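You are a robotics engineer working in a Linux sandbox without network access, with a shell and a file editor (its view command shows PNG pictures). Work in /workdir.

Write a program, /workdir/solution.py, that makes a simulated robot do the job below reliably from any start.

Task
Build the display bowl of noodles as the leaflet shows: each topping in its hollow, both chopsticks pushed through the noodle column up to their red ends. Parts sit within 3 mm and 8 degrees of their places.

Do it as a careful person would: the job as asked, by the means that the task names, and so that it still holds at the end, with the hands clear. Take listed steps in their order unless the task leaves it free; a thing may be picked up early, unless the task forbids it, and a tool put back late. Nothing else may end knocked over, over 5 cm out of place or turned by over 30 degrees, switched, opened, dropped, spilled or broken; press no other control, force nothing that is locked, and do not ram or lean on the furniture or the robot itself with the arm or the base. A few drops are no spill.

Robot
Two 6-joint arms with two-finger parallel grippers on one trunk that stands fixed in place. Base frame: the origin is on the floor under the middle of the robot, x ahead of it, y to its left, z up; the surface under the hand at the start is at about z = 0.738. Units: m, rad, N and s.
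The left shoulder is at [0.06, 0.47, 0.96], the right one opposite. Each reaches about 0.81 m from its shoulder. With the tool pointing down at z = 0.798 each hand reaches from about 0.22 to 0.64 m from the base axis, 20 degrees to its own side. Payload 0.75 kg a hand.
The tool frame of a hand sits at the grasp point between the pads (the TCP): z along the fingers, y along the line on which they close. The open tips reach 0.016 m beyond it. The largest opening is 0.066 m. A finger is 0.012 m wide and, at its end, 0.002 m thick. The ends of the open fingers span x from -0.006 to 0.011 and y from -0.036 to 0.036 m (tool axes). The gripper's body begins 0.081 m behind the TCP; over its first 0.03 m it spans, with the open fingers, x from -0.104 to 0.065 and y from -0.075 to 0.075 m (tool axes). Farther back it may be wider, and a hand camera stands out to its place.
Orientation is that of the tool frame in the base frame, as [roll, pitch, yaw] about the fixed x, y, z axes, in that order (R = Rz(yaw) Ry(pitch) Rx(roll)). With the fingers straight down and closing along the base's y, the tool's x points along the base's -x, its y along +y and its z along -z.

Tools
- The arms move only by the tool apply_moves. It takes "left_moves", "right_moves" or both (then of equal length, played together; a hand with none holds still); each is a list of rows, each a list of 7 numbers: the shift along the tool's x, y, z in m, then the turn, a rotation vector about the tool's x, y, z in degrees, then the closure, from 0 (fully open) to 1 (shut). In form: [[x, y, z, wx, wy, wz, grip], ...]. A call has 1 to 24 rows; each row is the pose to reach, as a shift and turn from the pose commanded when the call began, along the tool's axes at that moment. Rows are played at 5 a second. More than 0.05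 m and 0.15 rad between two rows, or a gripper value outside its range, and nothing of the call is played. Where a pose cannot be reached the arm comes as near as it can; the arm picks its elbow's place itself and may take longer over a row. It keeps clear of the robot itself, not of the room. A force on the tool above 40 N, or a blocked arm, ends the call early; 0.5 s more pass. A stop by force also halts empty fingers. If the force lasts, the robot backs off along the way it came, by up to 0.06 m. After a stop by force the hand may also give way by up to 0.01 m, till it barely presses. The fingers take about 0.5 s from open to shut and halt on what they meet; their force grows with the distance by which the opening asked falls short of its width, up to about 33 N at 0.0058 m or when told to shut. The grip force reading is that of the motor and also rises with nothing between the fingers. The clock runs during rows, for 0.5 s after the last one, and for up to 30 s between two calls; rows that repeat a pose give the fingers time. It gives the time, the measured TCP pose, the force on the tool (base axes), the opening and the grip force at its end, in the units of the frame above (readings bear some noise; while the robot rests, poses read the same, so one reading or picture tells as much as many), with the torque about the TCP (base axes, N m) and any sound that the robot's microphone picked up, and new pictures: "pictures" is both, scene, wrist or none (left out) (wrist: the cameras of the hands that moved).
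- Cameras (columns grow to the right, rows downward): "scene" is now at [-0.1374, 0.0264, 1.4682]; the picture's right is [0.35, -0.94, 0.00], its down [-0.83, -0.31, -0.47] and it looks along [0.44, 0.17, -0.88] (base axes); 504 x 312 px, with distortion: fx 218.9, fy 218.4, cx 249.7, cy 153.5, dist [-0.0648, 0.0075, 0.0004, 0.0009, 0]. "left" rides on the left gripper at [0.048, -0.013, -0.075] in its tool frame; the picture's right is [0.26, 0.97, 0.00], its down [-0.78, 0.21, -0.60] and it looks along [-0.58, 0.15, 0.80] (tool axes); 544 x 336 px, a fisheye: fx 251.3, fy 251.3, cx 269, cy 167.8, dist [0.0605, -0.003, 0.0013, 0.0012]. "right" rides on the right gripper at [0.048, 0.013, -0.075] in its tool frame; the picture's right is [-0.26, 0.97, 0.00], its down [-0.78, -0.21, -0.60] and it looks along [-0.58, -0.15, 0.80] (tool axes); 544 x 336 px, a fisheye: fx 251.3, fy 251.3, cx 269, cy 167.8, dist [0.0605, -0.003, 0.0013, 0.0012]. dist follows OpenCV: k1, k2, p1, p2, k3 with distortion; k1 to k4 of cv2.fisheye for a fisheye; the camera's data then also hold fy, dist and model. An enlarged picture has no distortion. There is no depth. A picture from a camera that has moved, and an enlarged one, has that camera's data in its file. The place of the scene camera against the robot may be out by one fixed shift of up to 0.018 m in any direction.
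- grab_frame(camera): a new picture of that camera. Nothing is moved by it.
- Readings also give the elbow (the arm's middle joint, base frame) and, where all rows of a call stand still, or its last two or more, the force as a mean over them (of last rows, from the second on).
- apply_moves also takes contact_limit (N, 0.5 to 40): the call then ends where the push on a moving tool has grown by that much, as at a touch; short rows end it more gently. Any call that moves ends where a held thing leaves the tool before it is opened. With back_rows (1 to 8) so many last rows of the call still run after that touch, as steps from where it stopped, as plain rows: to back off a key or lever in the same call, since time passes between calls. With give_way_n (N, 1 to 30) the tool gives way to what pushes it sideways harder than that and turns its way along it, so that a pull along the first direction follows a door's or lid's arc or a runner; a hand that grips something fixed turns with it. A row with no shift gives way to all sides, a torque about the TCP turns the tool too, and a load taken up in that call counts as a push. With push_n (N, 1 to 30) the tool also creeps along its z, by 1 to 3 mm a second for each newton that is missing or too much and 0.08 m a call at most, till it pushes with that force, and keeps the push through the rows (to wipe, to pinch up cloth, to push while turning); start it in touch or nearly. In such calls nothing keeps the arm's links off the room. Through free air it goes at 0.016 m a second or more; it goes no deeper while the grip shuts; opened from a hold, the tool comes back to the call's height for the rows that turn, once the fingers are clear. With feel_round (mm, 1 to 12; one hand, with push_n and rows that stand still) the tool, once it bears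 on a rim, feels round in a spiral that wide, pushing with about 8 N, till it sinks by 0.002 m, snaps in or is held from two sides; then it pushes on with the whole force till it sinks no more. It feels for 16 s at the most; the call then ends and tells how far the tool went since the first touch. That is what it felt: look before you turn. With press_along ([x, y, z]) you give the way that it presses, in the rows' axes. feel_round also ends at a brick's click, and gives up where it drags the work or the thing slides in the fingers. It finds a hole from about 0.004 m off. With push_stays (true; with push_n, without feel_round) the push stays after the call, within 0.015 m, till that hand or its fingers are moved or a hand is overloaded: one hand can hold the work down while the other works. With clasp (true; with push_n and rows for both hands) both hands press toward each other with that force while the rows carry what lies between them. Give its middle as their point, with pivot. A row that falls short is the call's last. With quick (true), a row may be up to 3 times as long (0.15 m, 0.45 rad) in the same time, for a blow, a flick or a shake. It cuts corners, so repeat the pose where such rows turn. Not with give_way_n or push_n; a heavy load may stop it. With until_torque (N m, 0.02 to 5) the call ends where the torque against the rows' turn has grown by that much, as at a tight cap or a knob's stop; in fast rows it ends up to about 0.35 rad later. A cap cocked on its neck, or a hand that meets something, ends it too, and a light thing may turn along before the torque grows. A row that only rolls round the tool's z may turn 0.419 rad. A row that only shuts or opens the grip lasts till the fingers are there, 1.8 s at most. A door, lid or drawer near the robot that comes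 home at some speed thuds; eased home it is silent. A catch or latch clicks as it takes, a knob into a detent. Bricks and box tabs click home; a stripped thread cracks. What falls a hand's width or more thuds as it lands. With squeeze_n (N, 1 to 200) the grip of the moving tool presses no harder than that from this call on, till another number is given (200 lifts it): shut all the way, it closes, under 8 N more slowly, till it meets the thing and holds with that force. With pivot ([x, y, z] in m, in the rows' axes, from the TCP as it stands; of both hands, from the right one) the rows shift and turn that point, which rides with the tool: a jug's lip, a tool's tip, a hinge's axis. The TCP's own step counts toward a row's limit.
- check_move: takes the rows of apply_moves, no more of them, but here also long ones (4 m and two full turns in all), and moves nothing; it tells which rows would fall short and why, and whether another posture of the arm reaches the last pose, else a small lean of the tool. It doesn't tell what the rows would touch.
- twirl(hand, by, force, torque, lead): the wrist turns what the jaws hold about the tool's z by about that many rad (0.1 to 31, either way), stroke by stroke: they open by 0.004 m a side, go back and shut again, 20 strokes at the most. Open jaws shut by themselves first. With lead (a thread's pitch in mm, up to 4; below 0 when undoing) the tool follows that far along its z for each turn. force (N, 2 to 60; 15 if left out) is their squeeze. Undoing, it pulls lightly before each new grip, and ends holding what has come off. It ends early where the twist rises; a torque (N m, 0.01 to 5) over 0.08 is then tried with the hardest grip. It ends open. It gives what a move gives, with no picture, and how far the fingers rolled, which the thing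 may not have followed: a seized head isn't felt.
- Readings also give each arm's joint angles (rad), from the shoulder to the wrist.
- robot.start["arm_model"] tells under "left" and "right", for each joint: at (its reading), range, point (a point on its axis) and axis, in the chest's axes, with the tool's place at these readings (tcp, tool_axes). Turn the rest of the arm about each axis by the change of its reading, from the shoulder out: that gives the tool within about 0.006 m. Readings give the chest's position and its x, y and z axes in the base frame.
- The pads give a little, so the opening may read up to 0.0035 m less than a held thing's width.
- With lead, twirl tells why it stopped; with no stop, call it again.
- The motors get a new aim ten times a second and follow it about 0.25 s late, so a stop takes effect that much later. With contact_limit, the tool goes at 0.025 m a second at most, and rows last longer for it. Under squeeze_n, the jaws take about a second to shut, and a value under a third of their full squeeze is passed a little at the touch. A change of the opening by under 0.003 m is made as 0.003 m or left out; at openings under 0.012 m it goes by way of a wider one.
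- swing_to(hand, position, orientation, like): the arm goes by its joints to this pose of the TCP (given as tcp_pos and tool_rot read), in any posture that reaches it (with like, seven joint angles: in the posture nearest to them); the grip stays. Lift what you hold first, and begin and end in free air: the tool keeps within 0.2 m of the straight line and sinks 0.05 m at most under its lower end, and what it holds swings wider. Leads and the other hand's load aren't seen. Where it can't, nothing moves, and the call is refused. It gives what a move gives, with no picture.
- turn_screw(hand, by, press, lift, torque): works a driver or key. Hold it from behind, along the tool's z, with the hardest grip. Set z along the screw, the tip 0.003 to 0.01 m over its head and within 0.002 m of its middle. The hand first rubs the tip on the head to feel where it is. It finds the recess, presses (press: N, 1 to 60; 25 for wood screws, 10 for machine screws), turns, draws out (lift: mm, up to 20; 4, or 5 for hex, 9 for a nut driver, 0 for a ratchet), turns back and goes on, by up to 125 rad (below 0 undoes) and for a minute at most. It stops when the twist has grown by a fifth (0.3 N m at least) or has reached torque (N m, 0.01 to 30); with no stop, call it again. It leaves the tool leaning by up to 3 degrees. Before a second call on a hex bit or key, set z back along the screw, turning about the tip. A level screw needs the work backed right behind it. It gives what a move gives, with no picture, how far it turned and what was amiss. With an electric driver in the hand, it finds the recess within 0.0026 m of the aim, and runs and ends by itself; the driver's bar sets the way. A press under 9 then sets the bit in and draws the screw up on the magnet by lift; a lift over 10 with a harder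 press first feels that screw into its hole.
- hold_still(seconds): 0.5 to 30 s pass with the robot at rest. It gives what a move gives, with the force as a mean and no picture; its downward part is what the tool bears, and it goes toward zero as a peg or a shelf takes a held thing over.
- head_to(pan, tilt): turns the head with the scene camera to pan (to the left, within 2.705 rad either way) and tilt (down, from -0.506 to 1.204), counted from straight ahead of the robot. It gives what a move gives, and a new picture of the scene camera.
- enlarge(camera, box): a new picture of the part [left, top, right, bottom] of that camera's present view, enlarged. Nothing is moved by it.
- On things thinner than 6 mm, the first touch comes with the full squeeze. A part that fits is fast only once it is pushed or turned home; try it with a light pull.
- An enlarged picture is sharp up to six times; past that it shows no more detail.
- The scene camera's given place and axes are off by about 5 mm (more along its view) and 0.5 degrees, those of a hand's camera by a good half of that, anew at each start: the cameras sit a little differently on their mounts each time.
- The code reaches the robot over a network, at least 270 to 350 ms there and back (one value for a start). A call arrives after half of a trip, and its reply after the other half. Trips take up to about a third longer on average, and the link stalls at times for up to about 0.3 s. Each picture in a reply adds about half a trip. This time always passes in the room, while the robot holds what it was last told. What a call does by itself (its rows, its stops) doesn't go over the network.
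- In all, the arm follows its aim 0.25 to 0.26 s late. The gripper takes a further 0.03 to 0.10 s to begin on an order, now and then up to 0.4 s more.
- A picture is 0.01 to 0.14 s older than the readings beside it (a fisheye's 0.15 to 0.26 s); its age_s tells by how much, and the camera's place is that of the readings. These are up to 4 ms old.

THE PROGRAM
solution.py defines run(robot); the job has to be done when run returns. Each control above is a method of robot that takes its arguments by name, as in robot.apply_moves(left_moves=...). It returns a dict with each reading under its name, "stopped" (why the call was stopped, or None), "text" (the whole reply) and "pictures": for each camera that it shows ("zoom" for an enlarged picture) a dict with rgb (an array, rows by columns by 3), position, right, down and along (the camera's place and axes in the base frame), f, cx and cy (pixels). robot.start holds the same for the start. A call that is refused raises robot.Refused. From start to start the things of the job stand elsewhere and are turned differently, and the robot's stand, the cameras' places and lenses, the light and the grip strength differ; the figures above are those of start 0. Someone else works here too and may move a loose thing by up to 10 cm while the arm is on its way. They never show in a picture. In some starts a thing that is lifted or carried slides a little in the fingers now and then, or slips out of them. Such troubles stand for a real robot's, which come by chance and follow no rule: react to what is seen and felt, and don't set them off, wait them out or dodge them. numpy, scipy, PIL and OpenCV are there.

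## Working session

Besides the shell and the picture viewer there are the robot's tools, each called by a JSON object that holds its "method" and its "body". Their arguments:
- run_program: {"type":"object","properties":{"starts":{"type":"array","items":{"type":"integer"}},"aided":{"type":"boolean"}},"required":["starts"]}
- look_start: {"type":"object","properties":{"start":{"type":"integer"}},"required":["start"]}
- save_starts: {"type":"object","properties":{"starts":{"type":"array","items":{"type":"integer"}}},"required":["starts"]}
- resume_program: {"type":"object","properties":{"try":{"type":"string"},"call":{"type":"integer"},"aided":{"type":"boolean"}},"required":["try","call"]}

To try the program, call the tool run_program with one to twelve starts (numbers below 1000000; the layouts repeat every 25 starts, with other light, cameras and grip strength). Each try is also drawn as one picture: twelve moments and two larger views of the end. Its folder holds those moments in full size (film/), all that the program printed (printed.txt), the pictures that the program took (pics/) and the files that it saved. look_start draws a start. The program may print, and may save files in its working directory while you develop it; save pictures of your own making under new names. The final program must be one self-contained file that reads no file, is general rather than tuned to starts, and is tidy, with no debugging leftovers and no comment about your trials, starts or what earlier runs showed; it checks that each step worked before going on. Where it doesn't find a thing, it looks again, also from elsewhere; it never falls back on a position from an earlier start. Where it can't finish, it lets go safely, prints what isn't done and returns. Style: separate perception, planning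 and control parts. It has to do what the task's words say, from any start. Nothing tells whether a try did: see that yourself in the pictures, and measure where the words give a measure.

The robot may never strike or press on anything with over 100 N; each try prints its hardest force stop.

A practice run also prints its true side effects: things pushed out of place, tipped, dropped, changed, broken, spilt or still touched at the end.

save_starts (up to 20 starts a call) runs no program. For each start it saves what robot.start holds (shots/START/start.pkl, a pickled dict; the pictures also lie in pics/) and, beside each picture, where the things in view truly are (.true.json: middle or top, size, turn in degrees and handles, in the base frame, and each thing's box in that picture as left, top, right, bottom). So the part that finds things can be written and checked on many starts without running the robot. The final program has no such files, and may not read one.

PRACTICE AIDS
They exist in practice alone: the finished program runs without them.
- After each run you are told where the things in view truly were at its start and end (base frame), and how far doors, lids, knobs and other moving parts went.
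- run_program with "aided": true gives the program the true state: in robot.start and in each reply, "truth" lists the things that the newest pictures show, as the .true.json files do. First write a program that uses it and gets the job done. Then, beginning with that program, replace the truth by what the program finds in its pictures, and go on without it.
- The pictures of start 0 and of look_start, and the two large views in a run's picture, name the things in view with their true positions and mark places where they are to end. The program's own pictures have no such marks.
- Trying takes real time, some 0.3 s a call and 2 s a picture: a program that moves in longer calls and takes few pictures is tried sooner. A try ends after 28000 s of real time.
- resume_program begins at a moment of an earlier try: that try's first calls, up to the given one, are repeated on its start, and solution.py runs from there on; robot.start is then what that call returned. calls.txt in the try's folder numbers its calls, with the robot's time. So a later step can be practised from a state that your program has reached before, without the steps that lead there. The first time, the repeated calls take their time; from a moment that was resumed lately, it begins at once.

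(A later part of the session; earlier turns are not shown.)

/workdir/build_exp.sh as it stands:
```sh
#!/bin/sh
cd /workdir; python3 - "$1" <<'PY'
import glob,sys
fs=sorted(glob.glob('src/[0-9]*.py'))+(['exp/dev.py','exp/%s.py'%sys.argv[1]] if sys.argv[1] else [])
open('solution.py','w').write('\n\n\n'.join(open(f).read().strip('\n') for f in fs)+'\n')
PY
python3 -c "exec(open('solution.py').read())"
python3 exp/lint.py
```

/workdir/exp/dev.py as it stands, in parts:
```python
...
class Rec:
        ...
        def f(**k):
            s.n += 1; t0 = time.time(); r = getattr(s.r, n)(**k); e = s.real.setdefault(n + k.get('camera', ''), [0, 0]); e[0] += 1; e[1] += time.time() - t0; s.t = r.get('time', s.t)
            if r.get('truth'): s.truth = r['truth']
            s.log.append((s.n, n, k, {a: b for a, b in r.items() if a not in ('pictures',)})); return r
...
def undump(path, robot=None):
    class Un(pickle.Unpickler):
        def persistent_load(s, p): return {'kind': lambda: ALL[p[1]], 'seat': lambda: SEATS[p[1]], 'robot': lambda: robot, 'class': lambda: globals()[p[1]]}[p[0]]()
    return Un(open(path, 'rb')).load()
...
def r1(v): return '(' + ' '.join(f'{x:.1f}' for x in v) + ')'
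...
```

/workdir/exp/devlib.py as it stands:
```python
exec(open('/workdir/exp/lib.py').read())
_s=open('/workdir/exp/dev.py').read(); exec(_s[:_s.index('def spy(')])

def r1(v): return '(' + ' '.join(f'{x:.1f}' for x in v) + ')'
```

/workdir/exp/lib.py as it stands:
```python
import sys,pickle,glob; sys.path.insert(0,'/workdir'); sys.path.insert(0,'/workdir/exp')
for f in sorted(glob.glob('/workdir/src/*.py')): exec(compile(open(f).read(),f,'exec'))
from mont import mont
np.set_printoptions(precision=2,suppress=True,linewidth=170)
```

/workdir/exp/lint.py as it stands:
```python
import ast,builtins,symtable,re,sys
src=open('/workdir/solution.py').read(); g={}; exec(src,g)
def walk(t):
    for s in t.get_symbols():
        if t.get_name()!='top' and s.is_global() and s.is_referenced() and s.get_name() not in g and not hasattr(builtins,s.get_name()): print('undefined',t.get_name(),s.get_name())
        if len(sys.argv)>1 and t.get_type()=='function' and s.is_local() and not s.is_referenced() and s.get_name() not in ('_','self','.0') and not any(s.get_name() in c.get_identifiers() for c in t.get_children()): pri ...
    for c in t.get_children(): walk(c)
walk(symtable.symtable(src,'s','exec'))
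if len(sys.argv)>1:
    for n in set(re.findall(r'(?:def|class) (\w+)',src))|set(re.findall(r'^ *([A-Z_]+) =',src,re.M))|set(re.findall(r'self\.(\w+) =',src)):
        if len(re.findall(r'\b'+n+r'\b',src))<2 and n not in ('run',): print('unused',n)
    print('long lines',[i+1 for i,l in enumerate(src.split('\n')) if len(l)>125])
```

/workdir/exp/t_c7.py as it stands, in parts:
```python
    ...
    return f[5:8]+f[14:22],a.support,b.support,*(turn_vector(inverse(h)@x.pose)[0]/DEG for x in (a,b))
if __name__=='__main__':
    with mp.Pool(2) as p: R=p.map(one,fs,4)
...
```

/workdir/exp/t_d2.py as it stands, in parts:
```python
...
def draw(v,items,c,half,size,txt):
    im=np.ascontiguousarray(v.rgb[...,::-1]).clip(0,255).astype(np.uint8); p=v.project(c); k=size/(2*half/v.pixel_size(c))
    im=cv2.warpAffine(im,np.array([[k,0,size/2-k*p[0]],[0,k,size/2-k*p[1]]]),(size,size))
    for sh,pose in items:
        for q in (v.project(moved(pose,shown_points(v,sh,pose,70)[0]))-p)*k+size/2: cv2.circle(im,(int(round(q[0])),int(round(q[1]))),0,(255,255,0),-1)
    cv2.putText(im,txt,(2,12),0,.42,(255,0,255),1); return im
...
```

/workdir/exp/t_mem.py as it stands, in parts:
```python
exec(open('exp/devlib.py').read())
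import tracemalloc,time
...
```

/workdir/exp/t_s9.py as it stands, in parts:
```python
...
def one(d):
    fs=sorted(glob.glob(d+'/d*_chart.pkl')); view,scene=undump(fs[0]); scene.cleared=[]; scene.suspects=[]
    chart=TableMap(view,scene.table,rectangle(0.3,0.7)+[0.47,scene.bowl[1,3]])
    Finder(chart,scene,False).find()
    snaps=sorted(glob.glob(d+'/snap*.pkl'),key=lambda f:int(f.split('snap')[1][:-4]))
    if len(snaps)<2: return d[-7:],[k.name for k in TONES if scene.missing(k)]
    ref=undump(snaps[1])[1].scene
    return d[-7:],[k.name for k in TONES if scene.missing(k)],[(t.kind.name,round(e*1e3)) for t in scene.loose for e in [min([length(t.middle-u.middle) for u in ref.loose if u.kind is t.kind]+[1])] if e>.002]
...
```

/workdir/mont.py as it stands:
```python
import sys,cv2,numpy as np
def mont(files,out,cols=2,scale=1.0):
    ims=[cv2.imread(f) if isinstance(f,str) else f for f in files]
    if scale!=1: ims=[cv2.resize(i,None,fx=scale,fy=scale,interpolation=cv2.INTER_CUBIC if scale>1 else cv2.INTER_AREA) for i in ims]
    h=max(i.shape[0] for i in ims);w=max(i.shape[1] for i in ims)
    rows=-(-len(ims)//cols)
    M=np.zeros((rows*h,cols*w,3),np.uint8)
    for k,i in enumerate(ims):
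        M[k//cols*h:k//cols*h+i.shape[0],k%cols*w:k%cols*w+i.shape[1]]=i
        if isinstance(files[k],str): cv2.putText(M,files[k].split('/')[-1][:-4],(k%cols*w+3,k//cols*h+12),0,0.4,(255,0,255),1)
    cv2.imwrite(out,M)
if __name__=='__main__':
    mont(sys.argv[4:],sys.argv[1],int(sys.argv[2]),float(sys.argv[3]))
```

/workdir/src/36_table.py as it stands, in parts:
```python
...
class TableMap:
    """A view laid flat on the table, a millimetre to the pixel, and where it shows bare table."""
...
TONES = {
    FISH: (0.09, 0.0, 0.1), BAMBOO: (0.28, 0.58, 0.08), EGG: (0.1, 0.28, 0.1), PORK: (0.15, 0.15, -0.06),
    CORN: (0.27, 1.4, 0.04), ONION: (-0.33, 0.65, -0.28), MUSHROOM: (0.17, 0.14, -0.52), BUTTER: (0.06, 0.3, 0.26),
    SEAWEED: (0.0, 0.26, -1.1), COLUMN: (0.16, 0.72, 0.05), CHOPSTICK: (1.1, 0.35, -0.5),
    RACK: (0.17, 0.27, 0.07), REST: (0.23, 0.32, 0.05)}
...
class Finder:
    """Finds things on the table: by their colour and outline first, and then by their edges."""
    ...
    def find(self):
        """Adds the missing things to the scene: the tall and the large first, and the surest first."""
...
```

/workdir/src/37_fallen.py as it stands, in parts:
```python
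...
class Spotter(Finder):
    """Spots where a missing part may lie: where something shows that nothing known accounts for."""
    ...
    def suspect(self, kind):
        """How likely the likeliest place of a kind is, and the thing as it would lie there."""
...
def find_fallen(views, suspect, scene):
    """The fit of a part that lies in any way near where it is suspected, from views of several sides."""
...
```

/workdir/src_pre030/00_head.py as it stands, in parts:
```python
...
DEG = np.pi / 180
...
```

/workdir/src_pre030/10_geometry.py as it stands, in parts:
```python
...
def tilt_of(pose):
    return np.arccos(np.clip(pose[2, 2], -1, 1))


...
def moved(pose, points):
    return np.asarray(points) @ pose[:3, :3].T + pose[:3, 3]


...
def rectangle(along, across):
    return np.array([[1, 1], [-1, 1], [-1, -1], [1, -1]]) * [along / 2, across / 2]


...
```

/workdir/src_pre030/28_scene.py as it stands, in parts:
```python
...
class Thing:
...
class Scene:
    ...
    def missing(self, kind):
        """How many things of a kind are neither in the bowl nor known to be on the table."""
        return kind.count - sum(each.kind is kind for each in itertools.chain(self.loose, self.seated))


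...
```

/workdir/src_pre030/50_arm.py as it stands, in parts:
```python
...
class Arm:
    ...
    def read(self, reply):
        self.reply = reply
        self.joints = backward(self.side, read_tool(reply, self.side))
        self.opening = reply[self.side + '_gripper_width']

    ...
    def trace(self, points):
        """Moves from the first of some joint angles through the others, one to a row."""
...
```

View /workdir/pics/a.png

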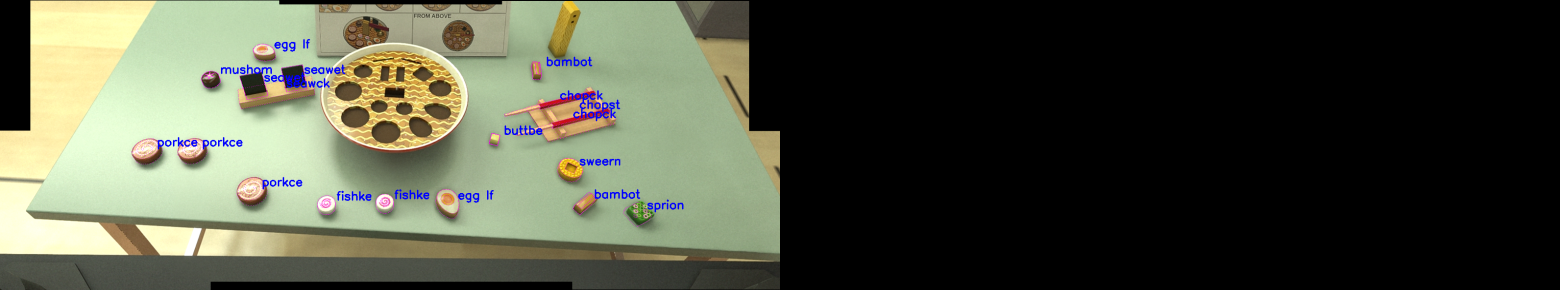

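```bash
cd /workdir && cat > exp/t_s21.py <<'E'
# survey regression on first charts of real runs
exec(open('exp/devlib.py').read())
import multiprocessing as mp
def one(d):
    fs=sorted(glob.glob(d+'/d*_chart.pkl'))
    if not fs: return d,None
    view,scene=undump(fs[0])
    chart=TableMap(view,scene.table,rectangle(0.3,0.7)+[0.47,scene.bowl[1,3]]); log=[]
    F=Finder(chart,scene); old=F.refined
    def ref(k,s): r=old(k,s); log.append(r); return r
    F.refined=ref; F.find()
    sc={t:a for a,t in log}
    low=sorted((round(float(sc[t]),2),t.kind.name[:4]+t.kind.name[-2:]) for t in scene.loose[1:])[:3]
    return d[5:],[k.name for k in TONES if scene.missing(k)],low
if __name__=='__main__':
    with mp.Pool(2) as p:
        for r in p.imap(one,sorted(glob.glob('runs/02[6-9]_start*'))): print(*r)
E
OMP_NUM_THREADS=1 python3 exp/t_s21.py
```

```text
026_start11 ['egg half'] [(0.54, 'chopst'), (0.6, 'sprion'), (0.61, 'mushom')]
026_start13 [] [(0.49, 'chopst'), (0.53, 'fishke'), (0.55, 'buttbe')]
026_start5 ['bamboo shoot'] [(0.45, 'bambot'), (0.56, 'sprion'), (0.59, 'seawck')]
027_start0 ['butter cube'] [(0.53, 'fishke'), (0.56, 'chopst'), (0.56, 'fishke')]
027_start1 [] [(0.56, 'sprion'), (0.62, 'chopst'), (0.63, 'bambot')]
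027_start12 [] [(0.58, 'seawck'), (0.63, 'buttbe'), (0.63, 'chopst')]
027_start19 ['fish cake', 'sweetcorn', 'butter cube'] [(0.48, 'porkce'), (0.63, 'porkce'), (0.64, 'seawck')]
027_start2 [] [(0.49, 'fishke'), (0.52, 'fishke'), (0.57, 'bambot')]
027_start3 [] [(0.57, 'sprion'), (0.62, 'buttbe'), (0.62, 'fishke')]
027_start38 [] [(0.56, 'sprion'), (0.59, 'buttbe'), (0.59, 'chopst')]
027_start4 [] [(0.55, 'chopck'), (0.58, 'chopst'), (0.66, 'fishke')]
027_start6 [] [(0.53, 'fishke'), (0.54, 'buttbe'), (0.57, 'chopst')]
027_start7 [] [(0.57, 'chopst'), (0.58, 'sprion'), (0.6, 'noodmn')]
027_start8 [] [(0.52, 'sprion'), (0.63, 'buttbe'), (0.68, 'mushom')]
027_start9 [] [(0.4, 'buttbe'), (0.6, 'fishke'), (0.61, 'chopst')]
028_start10 [] [(0.61, 'sprion'), (0.62, 'mushom'), (0.63, 'fishke')]
028_start11 ['egg half'] [(0.54, 'chopst'), (0.6, 'sprion'), (0.61, 'mushom')]
028_start13 [] [(0.49, 'chopst'), (0.53, 'fishke'), (0.55, 'buttbe')]
028_start14 [] [(0.54, 'bambot'), (0.54, 'sprion'), (0.61, 'fishke')]
028_start15 ['butter cube'] [(0.51, 'chopst'), (0.57, 'fishke'), (0.62, 'fishke')]
028_start16 [] [(0.57, 'chopst'), (0.64, 'fishke'), (0.68, 'buttbe')]
028_start17 [] [(0.52, 'sweern'), (0.62, 'buttbe'), (0.65, 'noodmn')]
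028_start18 [] [(0.55, 'sprion'), (0.56, 'chopst'), (0.58, 'mushom')]
028_start2 [] [(0.49, 'fishke'), (0.52, 'fishke'), (0.56, 'mushom')]
028_start5 ['bamboo shoot'] [(0.45, 'bambot'), (0.56, 'sprion'), (0.59, 'seawck')]
028_start7 [] [(0.57, 'chopst'), (0.58, 'sprion'), (0.61, 'noodmn')]
028_start9 [] [(0.59, 'fishke'), (0.6, 'chopst'), (0.66, 'bambot')]
029_start25 ['butter cube'] [(0.54, 'fishke'), (0.59, 'bambot'), (0.6, 'bambot')]
029_start26 [] [(0.53, 'sprion'), (0.61, 'mushom'), (0.62, 'chopst')]
029_start27 [] [(0.4, 'buttbe'), (0.57, 'bambot'), (0.64, 'seawck')]
029_start28 [] [(0.54, 'buttbe'), (0.57, 'sprion'), (0.59, 'seawck')]
029_start29 [] [(0.52, 'chopst'), (0.59, 'fishke'), (0.59, 'fishke')]
029_start30 ['bamboo shoot'] [(0.54, 'bambot'), (0.59, 'sprion'), (0.65, 'seawck')]
029_start31 ['fish cake'] [(0.45, 'egg lf'), (0.48, 'mushom'), (0.52, 'porkce')]
029_start32 [] [(0.56, 'chopst'), (0.61, 'sprion'), (0.67, 'noodmn')]
029_start33 [] [(0.5, 'sprion'), (0.62, 'chopst'), (0.62, 'seawck')]
029_start34 [] [(0.58, 'fishke'), (0.59, 'chopst'), (0.67, 'buttbe')]
029_start35 [] [(0.53, 'fishke'), (0.54, 'chopst'), (0.59, 'mushom')]
029_start36 ['egg half'] [(0.53, 'egg lf'), (0.55, 'fishke'), (0.59, 'bambot')]
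```

```bash
cd /workdir && for r in 027_start19 029_start31; do grep -E "missing|INSPECT" runs/$r/trace.txt | head -8 | cut -c1-140; done; python3 mont.py /tmp/m.png 1 0.6 $(ls runs/027_start19/v*_chart.jpg | head -1) $(ls runs/029_start31/v*_chart.jpg | head -1)
```

```text
[17]   missing ['fish cake', 'sweetcorn', 'butter cube'] 987
[50] INSPECT [0.59 0.18 0.74]
[52]   missing ['fish cake', 'sweetcorn'] 762
[52] INSPECT [0.49 0.29 0.74]
[54]   missing ['fish cake', 'sweetcorn'] 663
[54] INSPECT [ 0.51 -0.36  0.74]
[58]   missing ['fish cake', 'sweetcorn'] 605
[58] INSPECT [0.5  0.05 0.74]
[16]   missing ['fish cake'] 1665
[147]   missing ['fish cake'] 1664
[240]   missing [] 1638
[278]   missing [] 1657
[322]   missing [] 1667
[422]   missing [] 1685
[457]   missing [] 1788
[525]   missing [] 1760
```

View /tmp/m.png

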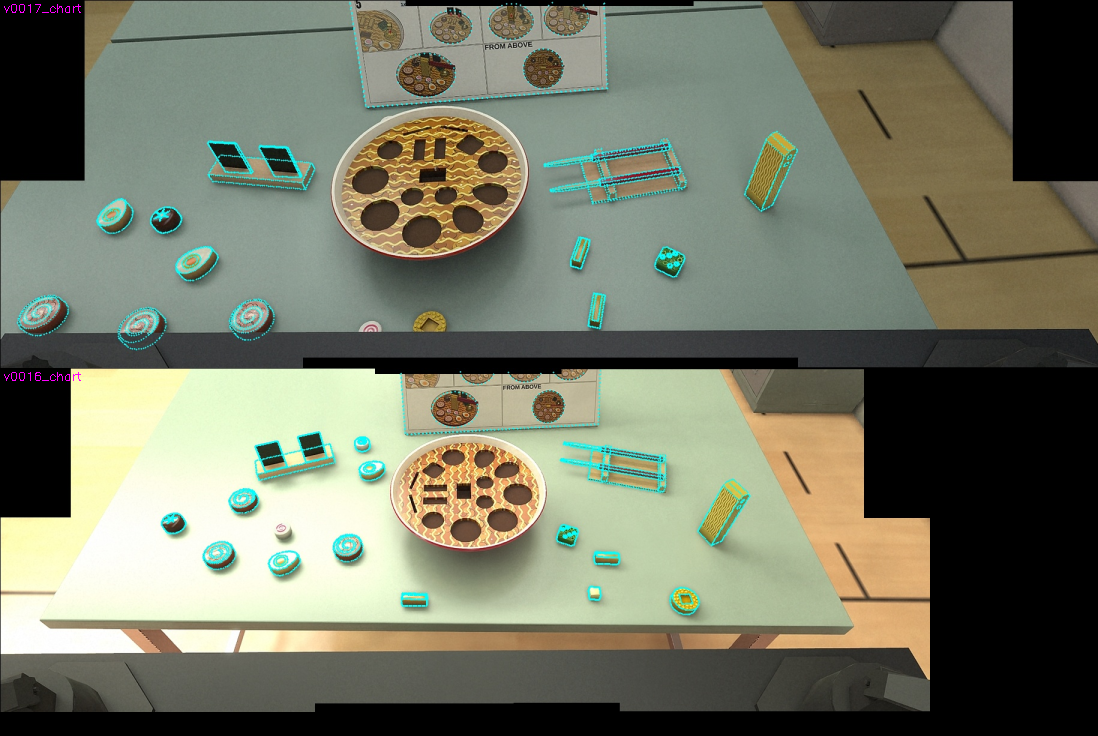

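```bash
cd /workdir && cat > exp/t_d10.py <<'E'
exec(open('exp/t_d2.py').read().split('def one(')[0])
ims=[]
for i in map(int,sys.argv[1:]):
    kind,new,off,last,bv,mos,views,scene,noodles,models,sk=undump(fs[i]); scene.cleared=[]
    scene.loose=[t for k,t in enumerate(scene.loose) if k not in sk]; scene.lost={kind:last[:3,3]}
    chart=TableMap(mos,scene.table,rectangle(0.3,0.7)+[0.47,scene.bowl[1,3]])
    sp=Spotter(chart,scene,noodles); items=[]; tx=''
    for k in range(3):
        sc,th=sp.suspect(kind)
        if th is None: break
        scene.cleared.append(th); items.append((kind.shape,th.pose)); tx+=f' {sc:.2f}'
    c=np.array(new[0]['centre'])+off if new else last[:3,3]*[1,1,0]+[0,0,scene.table]
    print(i,kind.name,fs[i][5:17],r1(last[:3,3]*1e3),r1(c*1e3),[r1(moved(p,kind.shape.middle)[:2]*1e3) for _,p in items])
    ims.append(draw(mos,items,c,.2,330,f'{i}{tx}'))
while len(ims)%3: ims.append(ims[0]*0)
cv2.imwrite('/tmp/m.png',np.vstack([np.hstack(ims[k:k+3]) for k in range(0,len(ims),3)]))
E
OMP_NUM_THREADS=1 python3 exp/t_d10.py 14 22 40 57 61 9 59 60 76
```

```text
14 seaweed sheet 028_start11/ (488.8 83.4 853.0) (477.8 137.3 744.7) ['(325.8 73.9)', '(326.5 58.8)', '(231.5 53.9)']
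22 seaweed sheet 028_start13/ (526.7 66.6 842.1) (537.9 49.9 734.5) ['(353.6 244.4)', '(551.7 69.9)', '(375.0 117.4)']
40 seaweed sheet 028_start15/ (490.7 47.8 858.7) (482.4 96.0 751.9) ['(410.5 229.9)', '(251.6 -1.3)', '(339.1 338.4)']
57 seaweed sheet 028_start18/ (534.0 92.4 851.5) (513.0 130.7 747.3) ['(369.9 192.6)', '(417.4 206.8)', '(411.6 215.6)']
61 bamboo shoot 028_start5/d (321.4 -100.7 856.2) (339.9 -60.5 745.3) ['(258.8 14.2)', '(330.0 24.6)', '(262.2 66.3)']
9 chopstick 028_start10/ (529.9 -136.6 847.8) (529.9 -136.6 735.4) ['(504.6 -239.2)', '(538.6 -240.4)', '(514.8 -249.5)']
59 chopstick 028_start18/ (501.9 -233.9 821.1) (501.9 -233.9 744.8) ['(532.9 -339.4)', '(771.3 -416.4)', '(795.1 -416.4)']
60 chopstick 028_start18/ (462.0 -226.4 843.7) (462.0 -226.4 744.8) ['(502.6 -334.8)', '(532.9 -339.4)', '(771.3 -416.4)']
76 chopstick 028_start7/d (430.9 -167.2 864.4) (430.9 -167.2 748.8) ['(488.1 -208.2)', '(468.9 -240.9)', '(616.2 -303.7)']
```

View /tmp/m.png

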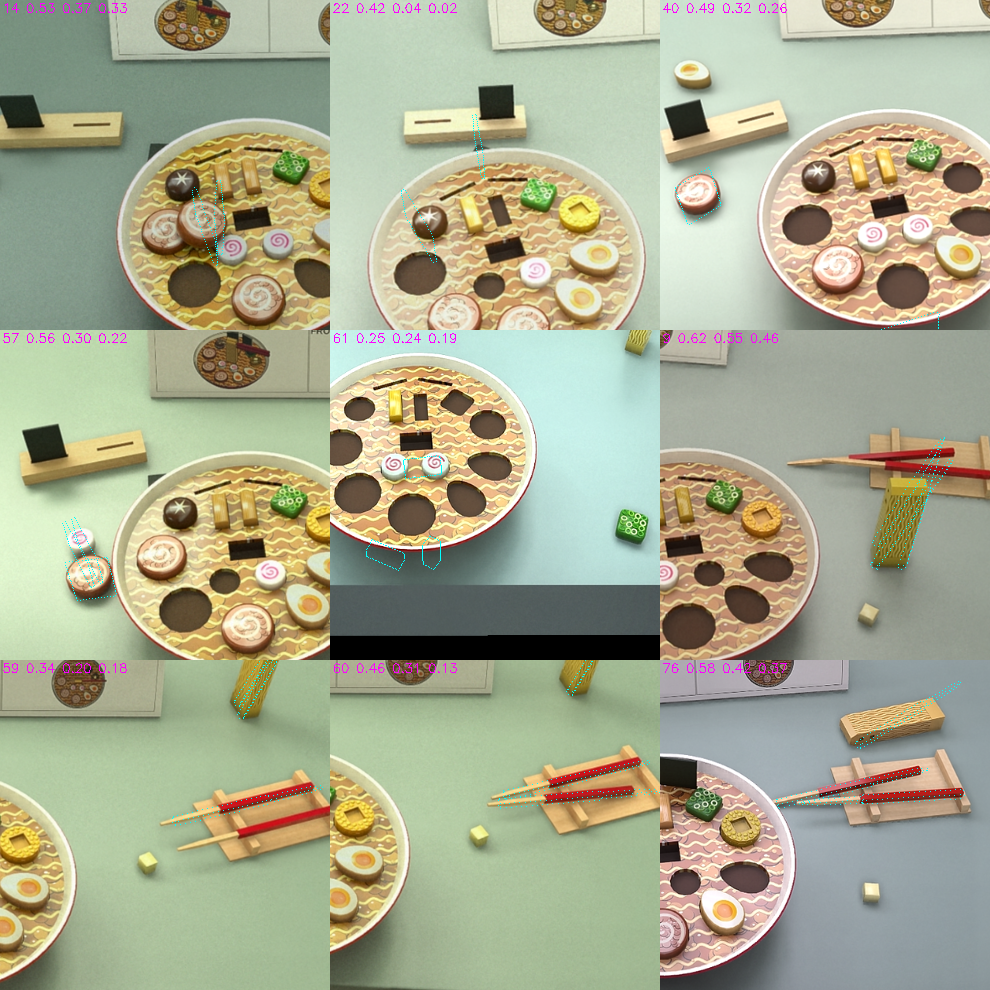

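```bash
cd /workdir && ls runs/029_*/d*_fallen.pkl | wc -l && cat > exp/t_d11.py <<'E'
exec(open('exp/devlib.py').read())
import multiprocessing as mp,re,os
def one(f):
    views,suspect,scene=undump(f); n=int(os.path.basename(f)[1:5])
    old=[l for l in open(os.path.dirname(f)+'/trace.txt') if l.startswith(f'[{n}]   fallen')][-1].split()
    r=find_fallen(views,suspect,scene); t=Thing(suspect.kind,r.pose)
    same=abs(float(old[2])-r.support)<0.03 and abs(float(old[4])-tilt_of(r.pose)/DEG)<4
    return f[9:-11],suspect.kind.name[:6],f'{r.support:.2f}','' if same else f'tilt {tilt_of(r.pose)/DEG:.0f} {r1(t.middle*1e3)} WAS '+' '.join(old[2:10])
if __name__=='__main__':
    fs=sorted(f for f in glob.glob(sys.argv[1]) if 'start25' not in f)
    with mp.Pool(2) as p:
        for r in p.imap(one,fs):
            if r[3]: print(*r,flush=True)
    print('n',len(fs))
E
OMP_NUM_THREADS=1 timeout 570 python3 exp/t_d11.py 'runs/029_start3[0156]/d*_fallen.pkl'
```

```text
83
start31/d0760 butter 0.42 tilt 159 (622.3 373.1 765.9) WAS 0.53 tilt 86 lean 4 (625.9 363.6 750.2)
start31/d0769 butter 0.47 tilt 6 (644.8 315.1 764.9) WAS 0.74 tilt 87 lean 3 (639.8 325.5 749.4)
start36/d0398 chopst 0.00 tilt 26 (318.9 -48.4 754.9) WAS 0.19 tilt 0 lean 0 (298.0 -61.3 776.6)
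```

```bash
cd /workdir && export OMP_NUM_THREADS=1; python3 exp/mock.py 15 2>&1 | tail -3 | cut -c1-250; grep -E "missing|EXAM|suspect" /tmp/mock/trace.txt | head -5; ./build_exp.sh x4
```

```text
Done: all parts sit in their places.
real {'swing_to': (2, 0), 'head_to': (1, 0), 'hold_still': (1, 0), 'grab_framescene': (3, 0), 'enlargescene': (38, 0), 'apply_moves': (325, 0), 'enlargeleft': (51, 0), 'enlargeright': (45, 0)} cpu 51 
Looking again: the butter cube is not to be found.; Done: all parts sit in their places.;  calls 466 t 760 real 50
[16]   missing ['butter cube'] 954 [331, 297]
[43]   suspect butter cube 0.00 None
[43]   suspect butter cube 0.00 None
[316]   missing ['butter cube'] 1555 [359, 333]
[316]   suspect butter cube 0.42 (386.4 -85.5 832.7)
```

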